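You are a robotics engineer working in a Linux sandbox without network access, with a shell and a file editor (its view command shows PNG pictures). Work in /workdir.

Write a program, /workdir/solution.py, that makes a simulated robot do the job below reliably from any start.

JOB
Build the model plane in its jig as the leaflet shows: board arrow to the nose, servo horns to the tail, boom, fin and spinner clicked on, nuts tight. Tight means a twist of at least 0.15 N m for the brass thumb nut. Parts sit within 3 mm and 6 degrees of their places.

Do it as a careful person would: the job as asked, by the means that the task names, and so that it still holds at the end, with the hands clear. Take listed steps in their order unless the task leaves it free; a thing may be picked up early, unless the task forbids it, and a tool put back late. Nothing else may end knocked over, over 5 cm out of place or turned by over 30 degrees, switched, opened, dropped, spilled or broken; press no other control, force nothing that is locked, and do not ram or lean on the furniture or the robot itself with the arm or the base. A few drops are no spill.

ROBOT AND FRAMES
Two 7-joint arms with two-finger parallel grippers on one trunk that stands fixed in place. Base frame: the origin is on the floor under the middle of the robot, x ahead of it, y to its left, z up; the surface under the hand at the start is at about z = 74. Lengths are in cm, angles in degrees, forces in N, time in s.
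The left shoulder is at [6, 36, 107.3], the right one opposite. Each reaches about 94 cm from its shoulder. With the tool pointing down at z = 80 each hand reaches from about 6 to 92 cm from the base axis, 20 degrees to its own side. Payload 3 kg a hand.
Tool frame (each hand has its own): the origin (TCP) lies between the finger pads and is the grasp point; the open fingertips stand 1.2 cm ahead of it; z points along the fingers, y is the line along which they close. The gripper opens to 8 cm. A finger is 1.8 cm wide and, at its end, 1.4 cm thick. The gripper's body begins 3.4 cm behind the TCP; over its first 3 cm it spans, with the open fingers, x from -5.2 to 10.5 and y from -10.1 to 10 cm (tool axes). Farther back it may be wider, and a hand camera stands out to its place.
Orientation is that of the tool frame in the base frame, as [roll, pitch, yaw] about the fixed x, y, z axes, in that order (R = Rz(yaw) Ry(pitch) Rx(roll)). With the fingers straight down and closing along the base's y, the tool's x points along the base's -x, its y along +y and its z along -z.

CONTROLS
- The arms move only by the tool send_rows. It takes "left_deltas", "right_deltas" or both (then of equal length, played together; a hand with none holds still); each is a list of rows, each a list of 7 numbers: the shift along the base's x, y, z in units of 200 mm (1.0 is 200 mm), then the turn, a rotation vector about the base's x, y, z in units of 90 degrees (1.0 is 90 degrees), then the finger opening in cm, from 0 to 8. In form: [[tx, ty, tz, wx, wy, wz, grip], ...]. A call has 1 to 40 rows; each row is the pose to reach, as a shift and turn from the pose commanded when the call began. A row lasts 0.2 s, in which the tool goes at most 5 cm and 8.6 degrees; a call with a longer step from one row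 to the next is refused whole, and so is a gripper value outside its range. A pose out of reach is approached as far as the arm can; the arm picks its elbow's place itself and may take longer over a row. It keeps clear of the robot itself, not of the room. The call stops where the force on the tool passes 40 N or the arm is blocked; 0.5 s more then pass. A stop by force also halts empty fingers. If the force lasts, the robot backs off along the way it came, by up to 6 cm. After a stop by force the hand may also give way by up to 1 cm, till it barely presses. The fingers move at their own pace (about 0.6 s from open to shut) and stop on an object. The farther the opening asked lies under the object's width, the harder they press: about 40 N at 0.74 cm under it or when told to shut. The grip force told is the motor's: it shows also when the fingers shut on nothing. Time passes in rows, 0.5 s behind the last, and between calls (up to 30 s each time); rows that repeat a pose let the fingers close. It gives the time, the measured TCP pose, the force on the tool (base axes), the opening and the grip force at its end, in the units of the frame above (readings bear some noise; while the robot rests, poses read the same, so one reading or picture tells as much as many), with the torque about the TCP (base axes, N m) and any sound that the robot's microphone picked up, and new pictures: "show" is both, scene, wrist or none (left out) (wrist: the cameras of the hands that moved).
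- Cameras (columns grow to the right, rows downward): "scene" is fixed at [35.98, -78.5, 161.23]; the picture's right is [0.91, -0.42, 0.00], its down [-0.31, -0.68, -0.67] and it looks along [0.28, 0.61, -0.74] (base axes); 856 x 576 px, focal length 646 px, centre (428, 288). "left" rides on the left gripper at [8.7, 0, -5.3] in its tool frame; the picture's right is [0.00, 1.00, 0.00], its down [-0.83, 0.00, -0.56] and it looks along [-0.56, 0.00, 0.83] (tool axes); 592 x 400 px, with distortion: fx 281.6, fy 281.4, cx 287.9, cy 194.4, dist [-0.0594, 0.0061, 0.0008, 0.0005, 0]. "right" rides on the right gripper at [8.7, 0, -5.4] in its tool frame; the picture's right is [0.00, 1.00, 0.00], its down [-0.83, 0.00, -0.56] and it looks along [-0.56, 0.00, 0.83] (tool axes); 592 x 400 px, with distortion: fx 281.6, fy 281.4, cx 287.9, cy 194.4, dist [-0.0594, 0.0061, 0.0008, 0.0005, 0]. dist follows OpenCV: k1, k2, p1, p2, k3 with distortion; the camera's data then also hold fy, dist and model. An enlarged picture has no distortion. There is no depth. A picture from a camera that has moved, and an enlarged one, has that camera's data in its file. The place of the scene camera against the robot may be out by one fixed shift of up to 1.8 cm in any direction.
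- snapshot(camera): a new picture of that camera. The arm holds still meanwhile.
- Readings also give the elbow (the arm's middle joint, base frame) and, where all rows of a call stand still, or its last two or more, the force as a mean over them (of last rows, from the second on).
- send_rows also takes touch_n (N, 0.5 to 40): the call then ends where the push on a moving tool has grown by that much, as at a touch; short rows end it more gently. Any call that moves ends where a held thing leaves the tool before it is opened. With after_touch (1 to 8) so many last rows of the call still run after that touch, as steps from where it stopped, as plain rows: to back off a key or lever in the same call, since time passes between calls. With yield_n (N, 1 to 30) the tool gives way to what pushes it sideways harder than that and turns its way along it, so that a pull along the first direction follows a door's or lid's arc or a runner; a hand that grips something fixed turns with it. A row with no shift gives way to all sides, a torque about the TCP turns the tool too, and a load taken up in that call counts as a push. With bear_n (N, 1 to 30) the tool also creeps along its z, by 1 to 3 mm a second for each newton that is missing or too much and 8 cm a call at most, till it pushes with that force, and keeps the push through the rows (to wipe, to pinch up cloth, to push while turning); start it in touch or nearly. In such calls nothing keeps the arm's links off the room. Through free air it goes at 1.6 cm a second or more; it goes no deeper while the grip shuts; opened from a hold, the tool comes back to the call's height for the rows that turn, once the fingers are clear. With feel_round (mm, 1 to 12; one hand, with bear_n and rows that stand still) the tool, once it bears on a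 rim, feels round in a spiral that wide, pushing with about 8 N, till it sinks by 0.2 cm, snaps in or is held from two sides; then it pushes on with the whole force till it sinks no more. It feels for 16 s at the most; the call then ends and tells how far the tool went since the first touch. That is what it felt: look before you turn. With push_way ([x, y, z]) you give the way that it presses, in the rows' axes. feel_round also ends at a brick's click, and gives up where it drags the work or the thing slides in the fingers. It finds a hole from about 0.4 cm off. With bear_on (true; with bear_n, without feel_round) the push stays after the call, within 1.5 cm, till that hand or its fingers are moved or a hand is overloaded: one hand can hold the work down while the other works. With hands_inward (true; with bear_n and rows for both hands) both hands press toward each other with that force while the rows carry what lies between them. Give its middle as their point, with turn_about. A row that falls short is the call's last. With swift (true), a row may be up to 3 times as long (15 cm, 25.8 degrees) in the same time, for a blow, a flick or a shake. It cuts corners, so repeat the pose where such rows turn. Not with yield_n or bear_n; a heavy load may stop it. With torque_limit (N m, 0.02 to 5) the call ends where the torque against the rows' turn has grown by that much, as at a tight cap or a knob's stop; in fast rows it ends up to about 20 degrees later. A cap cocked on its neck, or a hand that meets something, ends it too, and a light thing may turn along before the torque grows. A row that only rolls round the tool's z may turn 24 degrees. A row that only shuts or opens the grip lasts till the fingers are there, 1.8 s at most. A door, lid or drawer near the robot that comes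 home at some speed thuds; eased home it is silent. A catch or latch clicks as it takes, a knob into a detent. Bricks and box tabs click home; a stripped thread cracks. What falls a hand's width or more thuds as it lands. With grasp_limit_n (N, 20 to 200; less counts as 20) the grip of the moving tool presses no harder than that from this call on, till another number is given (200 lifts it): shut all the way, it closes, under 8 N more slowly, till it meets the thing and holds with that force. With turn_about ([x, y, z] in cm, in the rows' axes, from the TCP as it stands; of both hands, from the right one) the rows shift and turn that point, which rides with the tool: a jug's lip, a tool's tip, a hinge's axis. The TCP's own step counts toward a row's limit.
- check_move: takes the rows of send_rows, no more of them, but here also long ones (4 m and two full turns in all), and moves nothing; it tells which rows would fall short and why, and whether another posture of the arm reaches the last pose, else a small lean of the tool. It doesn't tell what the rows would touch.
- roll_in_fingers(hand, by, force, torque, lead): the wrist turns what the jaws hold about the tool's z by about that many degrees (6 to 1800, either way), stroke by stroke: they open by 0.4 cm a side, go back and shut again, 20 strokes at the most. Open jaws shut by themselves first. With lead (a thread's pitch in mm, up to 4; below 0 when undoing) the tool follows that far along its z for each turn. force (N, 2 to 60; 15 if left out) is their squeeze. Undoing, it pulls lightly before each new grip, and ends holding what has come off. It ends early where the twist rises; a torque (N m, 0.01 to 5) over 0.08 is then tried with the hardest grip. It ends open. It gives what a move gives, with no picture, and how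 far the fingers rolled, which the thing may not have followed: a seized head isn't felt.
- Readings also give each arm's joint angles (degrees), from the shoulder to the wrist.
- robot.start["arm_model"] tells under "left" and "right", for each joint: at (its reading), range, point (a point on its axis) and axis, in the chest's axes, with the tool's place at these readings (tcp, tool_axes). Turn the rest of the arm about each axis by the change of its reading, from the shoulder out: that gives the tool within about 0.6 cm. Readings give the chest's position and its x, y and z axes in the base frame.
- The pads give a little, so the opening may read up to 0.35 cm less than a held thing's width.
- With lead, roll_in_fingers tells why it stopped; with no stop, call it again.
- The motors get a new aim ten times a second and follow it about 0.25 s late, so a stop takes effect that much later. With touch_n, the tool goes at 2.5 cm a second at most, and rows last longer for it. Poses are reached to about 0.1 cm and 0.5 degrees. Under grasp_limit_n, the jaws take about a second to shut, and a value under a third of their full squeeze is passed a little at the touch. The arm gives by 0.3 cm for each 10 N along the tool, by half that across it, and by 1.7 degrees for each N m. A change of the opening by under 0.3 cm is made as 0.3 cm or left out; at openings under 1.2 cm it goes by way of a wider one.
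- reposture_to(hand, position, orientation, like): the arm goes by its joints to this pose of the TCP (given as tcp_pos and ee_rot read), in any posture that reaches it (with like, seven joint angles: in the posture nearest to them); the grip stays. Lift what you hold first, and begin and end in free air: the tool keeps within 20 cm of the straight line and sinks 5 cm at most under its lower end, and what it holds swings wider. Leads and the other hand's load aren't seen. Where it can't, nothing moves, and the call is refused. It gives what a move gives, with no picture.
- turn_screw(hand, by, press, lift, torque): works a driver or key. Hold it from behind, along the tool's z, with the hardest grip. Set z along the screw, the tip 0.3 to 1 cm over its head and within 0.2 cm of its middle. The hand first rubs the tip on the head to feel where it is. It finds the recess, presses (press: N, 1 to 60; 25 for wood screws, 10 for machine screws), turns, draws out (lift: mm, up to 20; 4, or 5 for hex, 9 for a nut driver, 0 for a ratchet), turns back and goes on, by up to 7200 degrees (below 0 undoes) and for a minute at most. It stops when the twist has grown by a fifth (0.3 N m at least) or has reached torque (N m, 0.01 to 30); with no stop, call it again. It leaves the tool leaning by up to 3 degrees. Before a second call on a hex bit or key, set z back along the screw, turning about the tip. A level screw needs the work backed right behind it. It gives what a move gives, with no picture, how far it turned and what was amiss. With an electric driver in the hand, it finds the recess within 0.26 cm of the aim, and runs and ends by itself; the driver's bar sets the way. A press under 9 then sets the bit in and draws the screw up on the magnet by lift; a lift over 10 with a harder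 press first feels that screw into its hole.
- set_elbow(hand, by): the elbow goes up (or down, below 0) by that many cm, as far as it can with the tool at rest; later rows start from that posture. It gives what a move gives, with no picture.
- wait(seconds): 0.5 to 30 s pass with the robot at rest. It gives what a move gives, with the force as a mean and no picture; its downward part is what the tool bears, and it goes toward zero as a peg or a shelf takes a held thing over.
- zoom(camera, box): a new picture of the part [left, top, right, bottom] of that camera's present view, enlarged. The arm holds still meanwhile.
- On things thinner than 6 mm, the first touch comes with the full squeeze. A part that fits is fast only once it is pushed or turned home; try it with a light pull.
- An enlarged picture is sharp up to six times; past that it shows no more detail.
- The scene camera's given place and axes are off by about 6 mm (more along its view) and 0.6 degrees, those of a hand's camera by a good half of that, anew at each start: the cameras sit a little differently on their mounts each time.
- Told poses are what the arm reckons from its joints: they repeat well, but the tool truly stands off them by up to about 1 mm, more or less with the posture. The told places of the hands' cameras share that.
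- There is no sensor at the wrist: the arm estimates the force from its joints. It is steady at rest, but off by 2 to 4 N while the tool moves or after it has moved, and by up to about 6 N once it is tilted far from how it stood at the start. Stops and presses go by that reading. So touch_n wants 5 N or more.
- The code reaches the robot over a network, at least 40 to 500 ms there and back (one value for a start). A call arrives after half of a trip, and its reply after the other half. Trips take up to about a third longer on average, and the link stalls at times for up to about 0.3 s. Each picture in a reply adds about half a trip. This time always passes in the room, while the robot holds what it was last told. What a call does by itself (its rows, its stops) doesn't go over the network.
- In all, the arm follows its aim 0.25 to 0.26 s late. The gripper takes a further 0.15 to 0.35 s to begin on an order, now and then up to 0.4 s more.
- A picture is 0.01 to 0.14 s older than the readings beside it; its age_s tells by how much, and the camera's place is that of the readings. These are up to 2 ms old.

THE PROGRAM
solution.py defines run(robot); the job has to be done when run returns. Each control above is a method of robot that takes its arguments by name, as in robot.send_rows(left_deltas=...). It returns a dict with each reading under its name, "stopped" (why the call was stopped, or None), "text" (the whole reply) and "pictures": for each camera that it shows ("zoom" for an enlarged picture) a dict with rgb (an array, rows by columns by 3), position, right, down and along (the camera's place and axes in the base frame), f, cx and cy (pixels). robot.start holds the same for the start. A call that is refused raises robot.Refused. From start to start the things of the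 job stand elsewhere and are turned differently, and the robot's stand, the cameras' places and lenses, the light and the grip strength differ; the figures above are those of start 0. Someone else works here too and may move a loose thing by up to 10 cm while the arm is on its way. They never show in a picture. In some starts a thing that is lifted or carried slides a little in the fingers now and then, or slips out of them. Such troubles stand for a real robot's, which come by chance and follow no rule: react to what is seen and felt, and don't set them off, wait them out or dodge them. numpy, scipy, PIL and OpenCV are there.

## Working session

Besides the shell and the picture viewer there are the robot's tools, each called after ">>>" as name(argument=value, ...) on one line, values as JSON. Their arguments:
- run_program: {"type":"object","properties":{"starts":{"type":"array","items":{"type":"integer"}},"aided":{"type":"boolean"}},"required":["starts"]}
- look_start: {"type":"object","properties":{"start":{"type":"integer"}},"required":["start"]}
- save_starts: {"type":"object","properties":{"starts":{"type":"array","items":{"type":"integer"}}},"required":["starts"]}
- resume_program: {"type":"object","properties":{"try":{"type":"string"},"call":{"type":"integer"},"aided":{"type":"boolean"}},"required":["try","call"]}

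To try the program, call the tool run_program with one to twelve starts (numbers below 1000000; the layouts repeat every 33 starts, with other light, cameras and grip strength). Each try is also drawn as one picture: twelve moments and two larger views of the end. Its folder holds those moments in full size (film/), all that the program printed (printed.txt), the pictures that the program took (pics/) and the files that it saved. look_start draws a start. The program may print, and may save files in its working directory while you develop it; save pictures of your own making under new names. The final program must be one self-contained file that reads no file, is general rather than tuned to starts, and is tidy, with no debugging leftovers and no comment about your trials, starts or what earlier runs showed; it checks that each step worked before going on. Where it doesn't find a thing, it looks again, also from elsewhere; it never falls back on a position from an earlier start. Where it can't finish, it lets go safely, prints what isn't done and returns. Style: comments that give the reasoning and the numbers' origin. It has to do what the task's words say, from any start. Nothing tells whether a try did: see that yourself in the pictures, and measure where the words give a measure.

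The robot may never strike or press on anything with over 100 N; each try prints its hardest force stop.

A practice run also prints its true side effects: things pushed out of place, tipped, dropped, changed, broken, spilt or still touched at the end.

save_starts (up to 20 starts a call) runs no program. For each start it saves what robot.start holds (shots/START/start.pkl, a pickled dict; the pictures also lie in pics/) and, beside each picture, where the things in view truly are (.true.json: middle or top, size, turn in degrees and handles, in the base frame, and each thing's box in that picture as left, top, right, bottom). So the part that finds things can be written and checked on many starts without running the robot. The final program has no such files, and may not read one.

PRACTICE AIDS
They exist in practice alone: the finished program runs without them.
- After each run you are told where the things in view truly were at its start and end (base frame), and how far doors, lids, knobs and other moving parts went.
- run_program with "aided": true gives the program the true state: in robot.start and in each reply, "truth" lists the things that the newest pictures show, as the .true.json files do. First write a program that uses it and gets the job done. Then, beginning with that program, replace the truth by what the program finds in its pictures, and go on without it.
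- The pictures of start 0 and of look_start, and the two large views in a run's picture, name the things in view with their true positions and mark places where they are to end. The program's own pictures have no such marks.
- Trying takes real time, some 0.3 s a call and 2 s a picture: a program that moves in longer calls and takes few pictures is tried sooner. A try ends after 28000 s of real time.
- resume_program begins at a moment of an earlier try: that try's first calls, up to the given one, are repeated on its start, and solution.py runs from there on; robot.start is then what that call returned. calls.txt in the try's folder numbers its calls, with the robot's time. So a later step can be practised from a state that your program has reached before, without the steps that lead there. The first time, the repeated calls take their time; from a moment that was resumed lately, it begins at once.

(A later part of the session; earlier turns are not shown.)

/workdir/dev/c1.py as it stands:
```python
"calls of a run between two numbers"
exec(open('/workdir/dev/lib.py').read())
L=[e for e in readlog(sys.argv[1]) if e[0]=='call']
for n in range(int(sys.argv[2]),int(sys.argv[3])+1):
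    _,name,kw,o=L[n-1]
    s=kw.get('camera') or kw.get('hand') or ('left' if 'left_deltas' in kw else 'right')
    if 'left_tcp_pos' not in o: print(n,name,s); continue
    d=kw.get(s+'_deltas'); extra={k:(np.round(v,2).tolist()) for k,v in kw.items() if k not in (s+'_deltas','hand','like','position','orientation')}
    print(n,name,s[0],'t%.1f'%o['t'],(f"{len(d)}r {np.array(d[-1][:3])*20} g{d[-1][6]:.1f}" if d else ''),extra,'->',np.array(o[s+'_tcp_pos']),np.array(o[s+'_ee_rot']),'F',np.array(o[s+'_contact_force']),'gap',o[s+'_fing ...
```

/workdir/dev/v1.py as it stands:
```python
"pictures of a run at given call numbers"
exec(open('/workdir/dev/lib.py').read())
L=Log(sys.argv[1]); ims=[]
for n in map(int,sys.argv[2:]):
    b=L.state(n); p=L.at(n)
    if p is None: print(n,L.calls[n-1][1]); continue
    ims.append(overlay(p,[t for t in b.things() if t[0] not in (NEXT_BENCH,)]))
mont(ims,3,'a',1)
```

View /workdir/runs/047_start179/film.png

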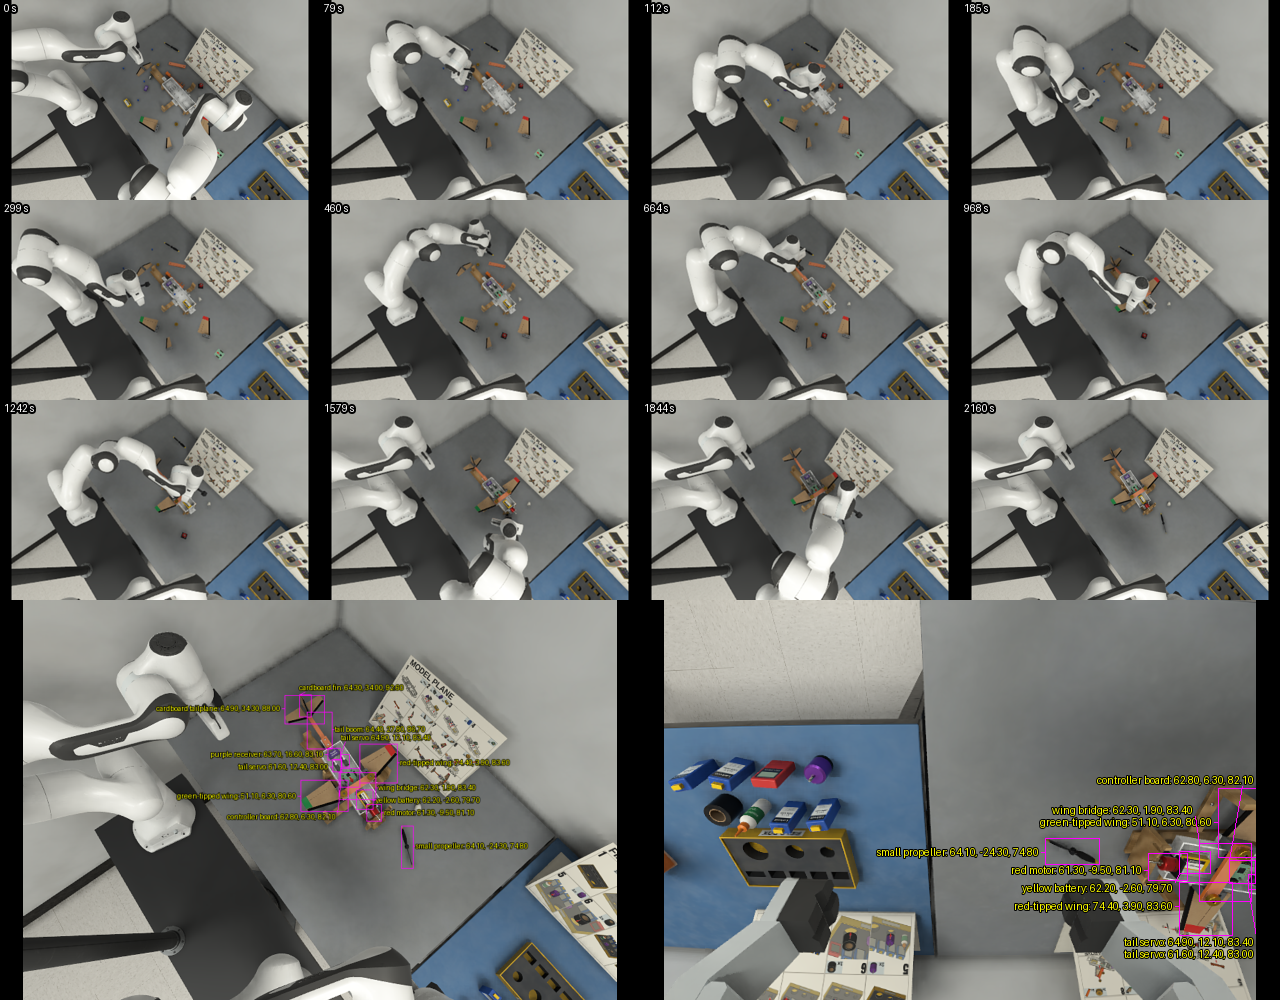

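```bash
cd /workdir && python dev/c1.py 047_start179 762 822 | grep -v "snapshot\|zoom" | cut -c1-175 | awk 'NR<=9 || NR>=24' ; python dev/v1.py 047_start179 755 773 777 795 799 822
```

```text
762 reposture_to r t1535.7  {} -> [ 52.89 -17.61  81.87] [-180.    20.1 -142.8] F [ 0.5  0.4 -0.6] gap 7.99  
763 send_rows r t1537.3 1r [0. 0. 0.] g2.7 {} -> [ 52.86 -17.56  81.88] [-180.    20.1 -142.9] F [ 0.1  0.5 -0.7] gap 2.66  
766 send_rows r t1538.6 3r [ 0.7   0.54 -3.29] g2.7 {} -> [ 53.55 -17.08  78.55] [ 179.9   20.1 -142.9] F [-0.6  1.1 -0.3] gap 2.66  
767 send_rows r t1541.0 8r [ 0.83  0.62 -2.81] g2.7 {'touch_n': 8} -> [ 54.32 -16.35  75.73] [ 180.    20.  -142.9] F [-0.8  1.3 -0.3] gap 2.66  
770 send_rows r t1544.3 9r [-1.53 -1.16  6.1 ] g2.7 {'touch_n': 12} -> [ 52.88 -17.59  81.84] [ 180.    20.1 -142.9] F [ 0.1  1.6 -1.1] gap 2.66  
771 send_rows r t1545.5 1r [0. 0. 0.] g8.0 {} -> [ 52.88 -17.59  81.83] [ 180.    20.1 -142.9] F [-0.1  1.5 -1. ] gap 7.99  
772 reposture_to r t1547.8  {} -> [ 50.7  -17.85  95.49] [ 179.9  -11.9 -158. ] F [-0.6  0.9 -0.3] gap 7.99  
774 reposture_to r t1550.3  {} -> [ 55.38 -20.31  95.54] [-179.8  -12.   -77.8] F [-1.1  1.6 -0.4] gap 7.99  
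776 reposture_to r t1554.7  {} -> [ 52.34 -12.78  95.56] [-179.9  -12.2  122. ] F [ 2.2  0.8 -0.7] gap 7.99  
804 reposture_to r t1602.3  {} -> [ 52.5 -12.6  95.9] [-179.9  -12.1  122.2] F [-1.   1.1 -0.1] gap 7.99  
806 reposture_to r t1607.1  {} -> [ 51.26 -18.74  86.14] [179.7 -40.1  37.2] F [0.6 1.5 0. ] gap 7.99  
807 reposture_to r t1608.3  {} -> [ 51.27 -18.7   80.82] [-179.7  -40.    36.9] F [0.2 1.8 0.1] gap 7.99  
808 send_rows r t1609.8 1r [0. 0. 0.] g2.7 {} -> [ 51.28 -18.7   80.79] [-179.7  -39.9   36.9] F [0.2 1.7 0.2] gap 2.68  
811 send_rows r t1611.4 3r [ 1.71  1.29 -2.68] g2.7 {} -> [ 52.89 -17.49  78.11] [-179.7  -39.9   36.8] F [-0.7  0.2 -0.3] gap 2.68  
812 send_rows r t1613.5 8r [ 1.54  1.17 -2.3 ] g2.7 {'touch_n': 8} -> [ 54.57 -16.31  75.83] [-179.7  -39.9   36.9] F [0.1 0.8 0.2] gap 2.68  
815 send_rows r t1615.1 2r [0. 0. 0.] g0.0 {'grasp_limit_n': 200} -> [ 54.56 -16.3   75.83] [-179.7  -39.9   36.9] F [0.3 0.7 0.1] gap 1.37  
816 send_rows r t1617.8 9r [ 0.05 -0.02 12.92] g0.0 {} -> [ 54.55 -16.31  88.75] [-179.8  -39.5   36.9] F [ 0.1  1.8 -5.5] gap 1.37  
817 reposture_to r t1618.7  {} -> [ 54.52 -16.29  90.06] [180.  -40.2  37.2] F [ 0.   2.6 -6. ] gap 1.37  
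818 reposture_to r t1622.5  {} -> [ 61.96 -15.59  92.71] [130.8   2.1 153.6] F [ 0.1  2.6 -1.2] gap 1.37  
819 reposture_to r t1625.5  {} -> [ 61.99 -19.87  93.57] [179.5  50.1 -90.7] F [0.5 2.6 0.4] gap 1.37  
820 send_rows r t1627.6 7r [  0.    0.  -10.5] g0.0 {} -> [ 62.05 -19.96  83.05] [-180.    49.9  -89.9] F [1.  1.5 0. ] gap 1.37  
```

View /workdir/view/a.png

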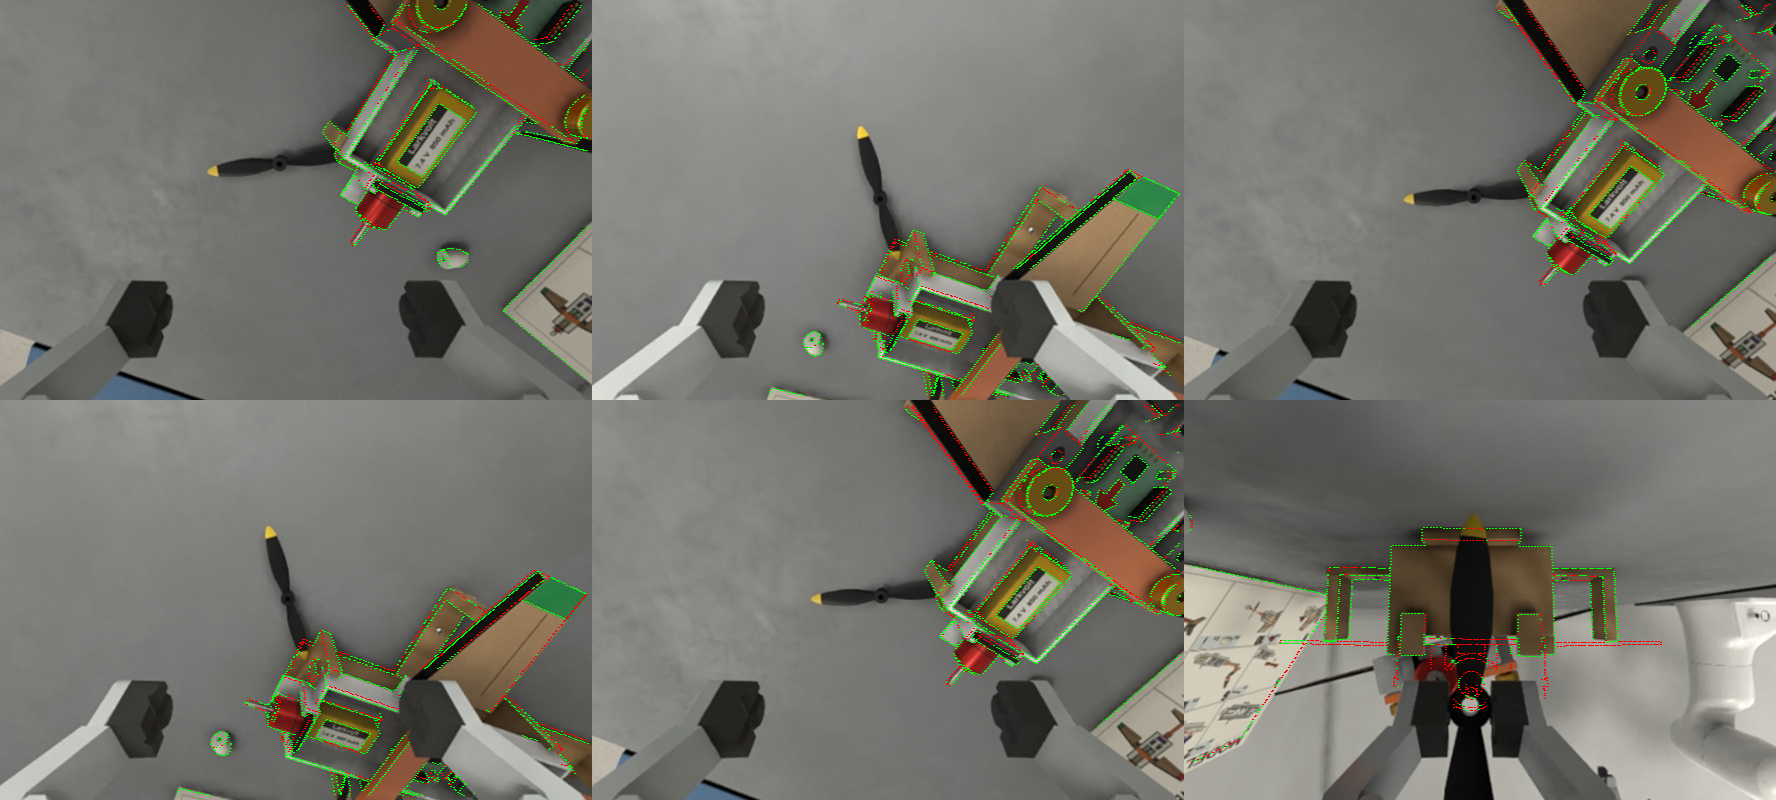

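```bash
cd /workdir && ls && wc -l src/*.py && cat src/h_bench.py
```

```text
bak
dev
pics
runs
shots
sims.out
solution.py
src
start0
view
   224 src/a_geom.py
   167 src/b_kit.py
   258 src/c_vision.py
   127 src/d_find.py
   167 src/d_kinds.py
   130 src/e_chain.py
   209 src/f_arm.py
   111 src/g_grip.py
   297 src/h_bench.py
   485 src/i_plan.py
   498 src/j_job.py
  2673 total


# ----------------------------------------------------------------------------------------------
# The bench: what stands where, and free moves between those things.
# ----------------------------------------------------------------------------------------------

STAND = Shape(FUSELAGE.solids + JIG.solids, step=0.2)


def looking(arm, eye, at, up):
    """The tool pose that puts the arm's camera at `eye`, looking at a point, with the picture's top toward `up`."""
    along = unit(np.subtract(at, eye))
    right = unit(np.cross(along, up))
    return pose(np.c_[right, np.cross(along, right), along], eye) @ inv(arm.mount @ arm.camera.error)


class Bench:
    def __init__(self, robot):
        self.robot = robot
        self.arms = [Arm(robot, side) for side in ("left", "right")]
        for arm in self.arms:
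            arm.neighbour = self.other(arm).parked_balls()
        self.plane, self.leaflet, self.parts = None, None, [Part(kind) for kind in KIT]
        self.random = np.random.default_rng(0)

    def things(self, *but):
        fixed = [(FUSELAGE, self.plane), (JIG, self.plane), (NEXT_BENCH, self.plane), (LEAFLET, self.leaflet)]
        return [(shape, T) for shape, T in fixed + [(p.shape, p.T) for p in self.parts if p not in but] if T is not None]

    def obstacles(self, *but):
        return Obstacles(self.plane, self.things(*but))

    def log(self, *words):
        print(*words)

    def other(self, arm):
        return self.arms[arm is self.arms[0]]

    def room(self, arm, T, q, obstacles, opening, load=None):
        """The least gap round an arm in this posture, while the other is parked; `load` is (shape, pose in the tool)."""
        # The arm's balls are generous, and the fingertips end 1.2 cm ahead of the TCP.
        gaps = [*obstacles.hand_gaps(T, opening), T[2, 3] - self.plane[2, 3] - 1.2, obstacles.arm_gap(arm, q) + 2.5]
        if load is not None:
            shape, place = load[0], T @ load[1]
            gaps += [obstacles.gap(shape, place), apply(place, shape.points)[:, 2].min() - self.plane[2, 3]]
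        return min(gaps)

    def way_out(self, arm, T, start, *among, spare=2.0):
        """The nearest pose and posture with that much room to spare that a straight line leads to from these, or None."""
        least = self.room(arm, T, start, *among)
        if least >= spare:
            return T, start
        back, aside = -T[:3, 2], self.plane[:3, 1] * np.sign(apply(inv(self.plane), T[:3, 3])[1])
        home, off_wall = unit(arm.chain.shoulder - T[:3, 3]), self.plane[:3, 0]
        for way in unit([Z, Z + back, back, Z + aside, Z + 3 * aside, Z + home, Z + off_wall]):
            q = start
            for distance in (0.6, 1.3, *np.arange(2.1, 18, 1.2)):
                here, last = shift(*distance * way) @ T, q
                q = arm.chain.posture(here, last, 1)[0]
                room = -1 if q is None or np.abs(q - last).max() > 25 else self.room(arm, here, q, *among)
                if room >= spare:
                    return here, q
                if room < min(least - 0.05, 0.25) - (2 - spare) / 4:
                    break
        return None

    def route(self, arm, start, end, *among, spare=2.0):
        """Poses and postures that lead from start to end, or None.  The first and the last leg are straight; between
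        them the arm goes by its joints, on a path that is known to about a cm, and as low as there is room."""
        def raised(T, q, z):
            # Far out, the arm can only rise by drawing in as well.
            for back in (0, 3, 6, 10):
                high = shift(*back * unit((arm.chain.shoulder - T[:3, 3]) * (1, 1, 0)) + (0, 0, z - T[2, 3])) @ T
                posture = arm.chain.posture(high, q)[0]
                if posture is not None:
                    return high, posture
            return None, None

        first = self.way_out(arm, *start, *among, spare=spare)
        last = self.room(arm, *end, *among) > -0.2 and self.way_out(arm, *end, *among, spare=spare)
        for z in self.plane[2, 3] + np.array([0, 12, 16, 20, 25, 30, 36]) if first and last else ():
            way = [first] + [raised(T, q, z) for T, q in (first, last) if z > T[2, 3] + 1] + [last]
            if all(q is not None for _, q in way):
                path = np.vstack([np.linspace(a, b, int(np.abs(b - a)[:6].sum() / 3 + abs(b - a)[6] / 8) + 2)
                                  for (_, a), (_, b) in zip(way, way[1:])])
                if all(self.room(arm, arm.chain.forward(q), q, *among) > spare - 0.5 for k in range(5) for q in path[k::5]):
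                    return way + [end]
        return None

    def way(self, arm, T, q, part):
        """A route from where the arm is.  Moves are planned with 2 cm to spare; some of that may be used up
        where things turn out a little otherwise."""
        among = self.obstacles(part), arm.gap, None if part is None else (part.shape, part.in_hand)
        routes = (self.route(arm, (arm.tool, arm.q), (T, q), *among, spare=spare) for spare in (2.0, 1.5) if q is not None)
        return next(filter(None, routes), None)

    def travel(self, arm, T, q=None, part=None):
        """Takes the arm, and the part that it may hold, through free air to the pose T; if need be by the parking place."""
        q = arm.chain.posture(T)[0] if q is None else q
        way = self.way(arm, T, q, part)
        if not way and q is not None and T is not arm.parking:
            self.park(arm, part)
            arm.jaws(arm.opening if part else 8)
            way = self.way(arm, T, q, part)
        if not way:
            raise Trouble(f"no free way for the {arm.side} arm")
        if way[0][0] is not arm.tool:
            arm.go(way[0][0])
        for place, posture in way[1:-1]:
            arm.swing_to(posture, place)
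        arm.go(T)

    def park(self, arm, part=None):
        """Where the map shows no way out, the hand feels its way back along its fingers, and then upward."""
        if not arm.is_parked:
            for retreat in (-arm.tool[:3, 2], Z, Z):
                if self.way(arm, arm.parking, arm.parked, part):
                    break
                arm.feel(shift(*4 * retreat) @ arm.aim, 8, 0.6)
            self.travel(arm, arm.parking, arm.parked, part)

    def find_jig(self, pictures):
        """The plane's frame, from the jig's wood and then from the edges of jig and fuselage."""
        views = [View(picture, []) for picture in pictures]
        wood = Pattern(Shape(JIG.solids + [box(-13, 13, -4.5, 4.5, 6.58, 9.13, "lid")]), np.eye(4), "wood", 700)
        # The task gives the table's height; the jig stands before the robot with the nose to its right.
        trials = np.array(list(itertools.product(range(40, 86, 2), range(-30, 41, 2), np.radians(range(-110, -69, 8)))))
        right, seen = wood.agreement(views, trials, TABLE)
        best = trials[np.argmax(right - 0.4 * seen)]
        _, share, T = max(wood.search(views, best, TABLE, best[2:]), default=(0, 0, np.eye(4)))
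        fit = Fit(STAND, T, pictures, (1, 1, 0.3, 1e-3, 1e-3, 3), 1.2)
        return fit.T if share > 0.45 and fit.support > 0.42 else None

    def stations(self, arm):
        """Where the camera takes stock: over both sides of the jig, then close to the fuselage from three sides."""
        s = 1 if arm.side == "right" else -1
        outer, inner, mid = 37 * s - 3, 12 * s - 3, 3 * s
        return [((outer, -19, 40), (outer, -15, 0), -Y), ((inner, -19, 40), (inner, -15, 0), -Y),
                ((mid, -11, 27), (mid, 0, 8), -Y), ((mid + 11 * s, 0, 27), (mid, 0, 8), s * X),
                ((mid, 10, 27), (mid, 0, 8), Y), ((inner, 16, 36), (inner, 13, 0), Y), ((outer, 16, 36), (outer, 13, 0), Y)]

    def look_from(self, arm, eye, at, up):
        """Takes the camera there, or as far toward there as the arm goes with ease; returns whether it went."""
        obstacles = self.obstacles()
        for back, rise in sorted(itertools.product(np.arange(0, 20, 2.5), (0, 4, 8)), key=sum):
            T = looking(arm, eye + back * unit((arm.chain.shoulder - eye) * (1, 1, 0)) + rise * Z, at, up)
            q, strain = arm.chain.posture(T)
            if strain < 4 and self.room(arm, T, q, obstacles, arm.gap) >= 2 \
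                    and self.route(arm, (arm.aim, arm.q), (T, q), obstacles, arm.gap):
                self.travel(arm, T, q)
                return True
        return False

    def look_round(self, point, radius=None):
        """Yields pictures of a place from three sides: whole ones, or else enlarged to that radius."""
        arm = min(self.arms, key=lambda arm: np.linalg.norm(arm.chain.shoulder - point))
        self.park(self.other(arm))
        arm.jaws(8)
        for angle in (0, 80, -80):
            side = apply(turn(Z, angle), unit((arm.chain.shoulder - point) * (1, 1, 0)))
            if self.look_from(arm, point + 28 * Z + 11 * side, point, side):
                yield arm.picture(point, radius) if radius else arm.picture()

    def survey(self, round):
        """Pictures of the whole table.  Later rounds look from aside, behind and under what hid a thing before."""
        pictures, aside = [], np.array([(0, 0, 0), (7, -9, -2), (-7, 5, -2)][round])
        for arm in self.arms:
            self.park(self.other(arm))
            arm.jaws(8)
            for eye, at, up in self.stations(arm):
                if self.look_from(arm, *apply(self.plane, [eye + aside, at]), self.plane[:3, :3] @ up):
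                    pictures.append(arm.picture())
        return pictures

    def calibrate(self, pictures):
        """Finds the plane's frame and both cameras' true mounts from the fuselage as each picture shows it."""
        cameras = [arm.camera for arm in self.arms]
        for slack in (2.0, 0.5, 0.3):
            # The task gives the mounts' scatter, and that the table is level and at z = 74.
            spread = np.r_[9, 9, 0.1, 1e-5, 1e-5, 1, np.tile([0.4, 0.4, 0.6, 0.007, 0.007, 0.007], 2)]
            so_far = np.r_[0, 0, self.plane[2, 3] - TABLE, 0, 0, 0,
                           np.ravel([(camera.error[:3, 3], rotvec(camera.error)) for camera in cameras])]
            sightings = []
            for picture in pictures:
                fit = Fit(STAND, self.plane, [picture], (1, 1, 1, 1, 1, 1), slack, pivot=self.plane[:3, 3])
                if fit.support > 0.5 and fit.count > 150:
                    # A camera that truly sits elsewhere shows the fuselage moved the other way.
                    M = inv(fit.frame) @ picture.T
                    by_mount = np.block([[M[:3, :3], np.cross(M[:3, 3], M[:3, :3], axis=0)], [np.zeros((3, 3)), M[:3, :3]]])
                    J = np.hstack([np.eye(6)] + [-by_mount * (picture.camera is camera) for camera in cameras])
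                    # The arm's own reckoning is off by some 0.6 mm and 0.08 degrees, differently in each posture.
                    wobble = by_mount @ np.diag([0.06] * 3 + [0.0014] * 3)
                    sightings.append((J, fit.moved, np.linalg.inv(fit.covariance + wobble @ wobble.T)))
            step = np.zeros(18)
            for k in range(4):
                H, b = np.diag(spread ** -2), -so_far / spread ** 2
                for J, moved, weight in sightings:
                    rest = moved - J @ step
                    weight = weight / (1 + rest @ weight @ rest / 12) if k else weight
                    H, b = H + J.T @ weight @ J, b + J.T @ weight @ moved
                step = np.linalg.solve(H, b)
            self.plane = shift(*step[:3]) @ self.plane @ turn(Z, np.degrees(step[5]))
            for camera, error in zip(cameras, step[6:].reshape(2, 6)):
                camera.error = camera.error @ nudge(error)
        self.log("cal", len(sightings), show(self.plane), [show(c.error) for c in cameras], "rest", np.std([(m - J @ step)[:3] for J, m, _ in sightings], 0))
        return all(sum(J[:, k:k + 6].any() for J, _, _ in sightings) >= 3 for k in (6, 12))

    def find_leaflet(self, pictures):
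        """The leaflet's pose: its face is white, and it stands behind the jig."""
        views = [View(picture, [(STAND, self.plane)]) for picture in pictures]
        face = apply(turn(X, 58), [(x, y, 0) for x in np.arange(-20.5, 21) for y in (0.5, 1.5, 3)]
                     + [(s * 20.5, y, 0) for s in SIDES for y in range(4, 14)])
        beside = [(x, y, 0) for x in np.arange(-20.5, 21) for y in (-0.5, -1.5)] \
            + [(s * x, y, 0) for s in SIDES for x in (21.5, 22.5) for y in np.arange(0, 4, 0.4)]
        trials = [self.plane @ shift(x, y, 0) @ turn(Z, a)
                  for x in range(-12, 9) for y in np.arange(17, 31, 0.5) for a in range(-6, 7, 2)]
        contrast = np.zeros(len(trials))
        for points, sign in ((face, 1), (beside, -1)):
            points = np.array([apply(T, points) for T in trials])
            white, seen = np.sum([view.sample(0, points) for view in views], 0).sum(2)
            contrast += sign * white / (seen + 1)
        fit = Fit(LEAFLET, trials[contrast.argmax()], pictures, (1, 1, 0.05, 0.1, 0.1, 2), 1.0, others=[(STAND, self.plane)],
                  region=lambda points: points[:, 1] < 0.63 * points[:, 2] + 0.1)
        self.log("leaflet", contrast.max(), fit.support, show(inv(self.plane) @ fit.T))
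        return fit.T if contrast.max() > 0.15 and fit.support > 0.6 else None

    def on_table(self, point):
        x, y, _ = apply(inv(self.plane), point)
        return -64 < x < 54 and -43 < y < 43

    def settle(self, part, T, pictures, slack, aloft=False):
        """Fits a part to the edges in these pictures.  Only if it is `aloft` may its height and slant change."""
        near = [p for p in pictures if p.inside(p.project(apply(T, part.shape.cloud[::7])), 4).any()]
        near = sorted(near, key=lambda p: -p.scale(T[:3, 3]))[:5]
        yaw = 60 * slack / part.shape.radius
        rise, tilt = (slack, yaw) if aloft else (0.05, 4 if part.kind is SPINNER else 0.1)
        fit = Fit(part.shape, T, near, (slack, slack, rise, tilt, tilt, yaw), slack, others=self.things(part))
        fit.T = part.kind.levelled(fit.T)
        return fit

    def locate(self, parts, pictures, dropped=False):
        """Looks for these parts in the pictures; returns whether all were found.  The others are left without a pose."""
        for part in parts:
            part.T = None
        views, table = [View(picture, self.things()) for picture in pictures], self.plane[2, 3]
        for kind in dict.fromkeys(part.kind for part in parts):
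            wanted = [part for part in parts if part.kind is kind]
            patterns = itertools.chain(*kind.patterns[:None if dropped else kind.usual])
            found = [(merit, share, T, apply(T, kind.shape.middle))
                     for merit, share, T in candidates(patterns, views, table, self.on_table) if share > 0.45]
            places = []
            while found and len(places) < len(wanted) + 3:
                # Colours tell the place; whether it is this part, and which way it lies, its edges tell better.
                most, _, _, middle = found[0]
                here = [np.linalg.norm(f[3] - middle) < max(0.5 * kind.shape.radius, 1.0) for f in found]
                rivals = []
                for merit, share, T, _ in itertools.compress(found, here):
                    if merit >= most - 0.4 * abs(most) and len(rivals) < 6 \
                            and not any(kind.same(T, other, 0.5, 8) for _, other in rivals):
                        rivals.append((share, T))
                found = [f for f, taken in zip(found, here) if not taken]
                if kind is SPINNER:
                    # Its shaded end isn't white, so the colours don't tell which way it points.
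                    lying = kind.rests[0] @ shift(*-kind.shape.middle)
                    rivals += [(rivals[0][0], kind.grounded(shift(*middle) @ S @ lying, table)) for S in spins(12)]
                fits = [(self.settle(wanted[0], T, pictures, 1.0 if kind is SPINNER else 0.6), share) for share, T in rivals]
                if not places and max(fit.support for fit, _ in fits) < 0.55:
                    # Grey faces look much like the table, which can put the colours' guess over a cm off.
                    fits += [(self.settle(wanted[0], T, pictures, 1.5), share - 0.1) for share, T in rivals[:3]]
                scores = [(fit.proof + 0.6 * share + 0.4 * min(most, 1), fit) for fit, share in fits]
                places.append(max(scores, key=lambda score: score[0]))
                self.log(f"{kind.name:18s} merit {most:.2f}", " ".join(f"{s:.2f}/{f.proof:.2f}" for f, s in fits), show(places[-1][1].T))
            for _, fit in sorted(places, key=lambda f: -f[0]):
                if wanted and fit.proof > 0.4 and self.obstacles().gap(kind.shape, fit.T) > -0.4:
                    wanted.pop(0).T = kind.grounded(fit.T, table)
                    for view in views:
                        view.strike(kind.shape, fit.T)
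        return all(part.T is not None for part in parts)

    def aloft(self, part, pictures):
        """Poses in which a part's colours show on or against other things, at any height and slant."""
        kind, near = part.kind, self.obstacles(part).tree
        views = [View(picture, self.things(part)) for picture in pictures]
        twins = [(p.shape, p.T) for p in self.parts if p.T is not None and p is not part and p.kind.keys[0] == kind.keys[0]]
        for view in views:
            view.hidden = view.picture.covered(twins + view.picture.hand, 2)
        patterns = [Pattern(kind.shape, rest, key, side=side)
                    for rest in kind.rests for key in kind.keys for side in kind.halves]
        # Among these levels are the jig's foot and the tray's floor.
        found = [(merit, T, pattern) for pattern in patterns if pattern.shows for z in np.arange(0.75, 14, 1.22)
                 for merit, _, T in candidates([pattern], views, self.plane[2, 3] + z,
                                               lambda at: near.query(at)[0] < kind.shape.radius + 1)]
        best = []
        for _, T, pattern in sorted(found, key=lambda f: -f[0]):
            if len(best) < 24 and not any(kind.same(T, other, 2, 25) for other, _ in best):
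                best.append((T, pattern))
        return [T for start, pattern in best for T in (start, pattern.slanted(views, start, self.random)[1])]
```

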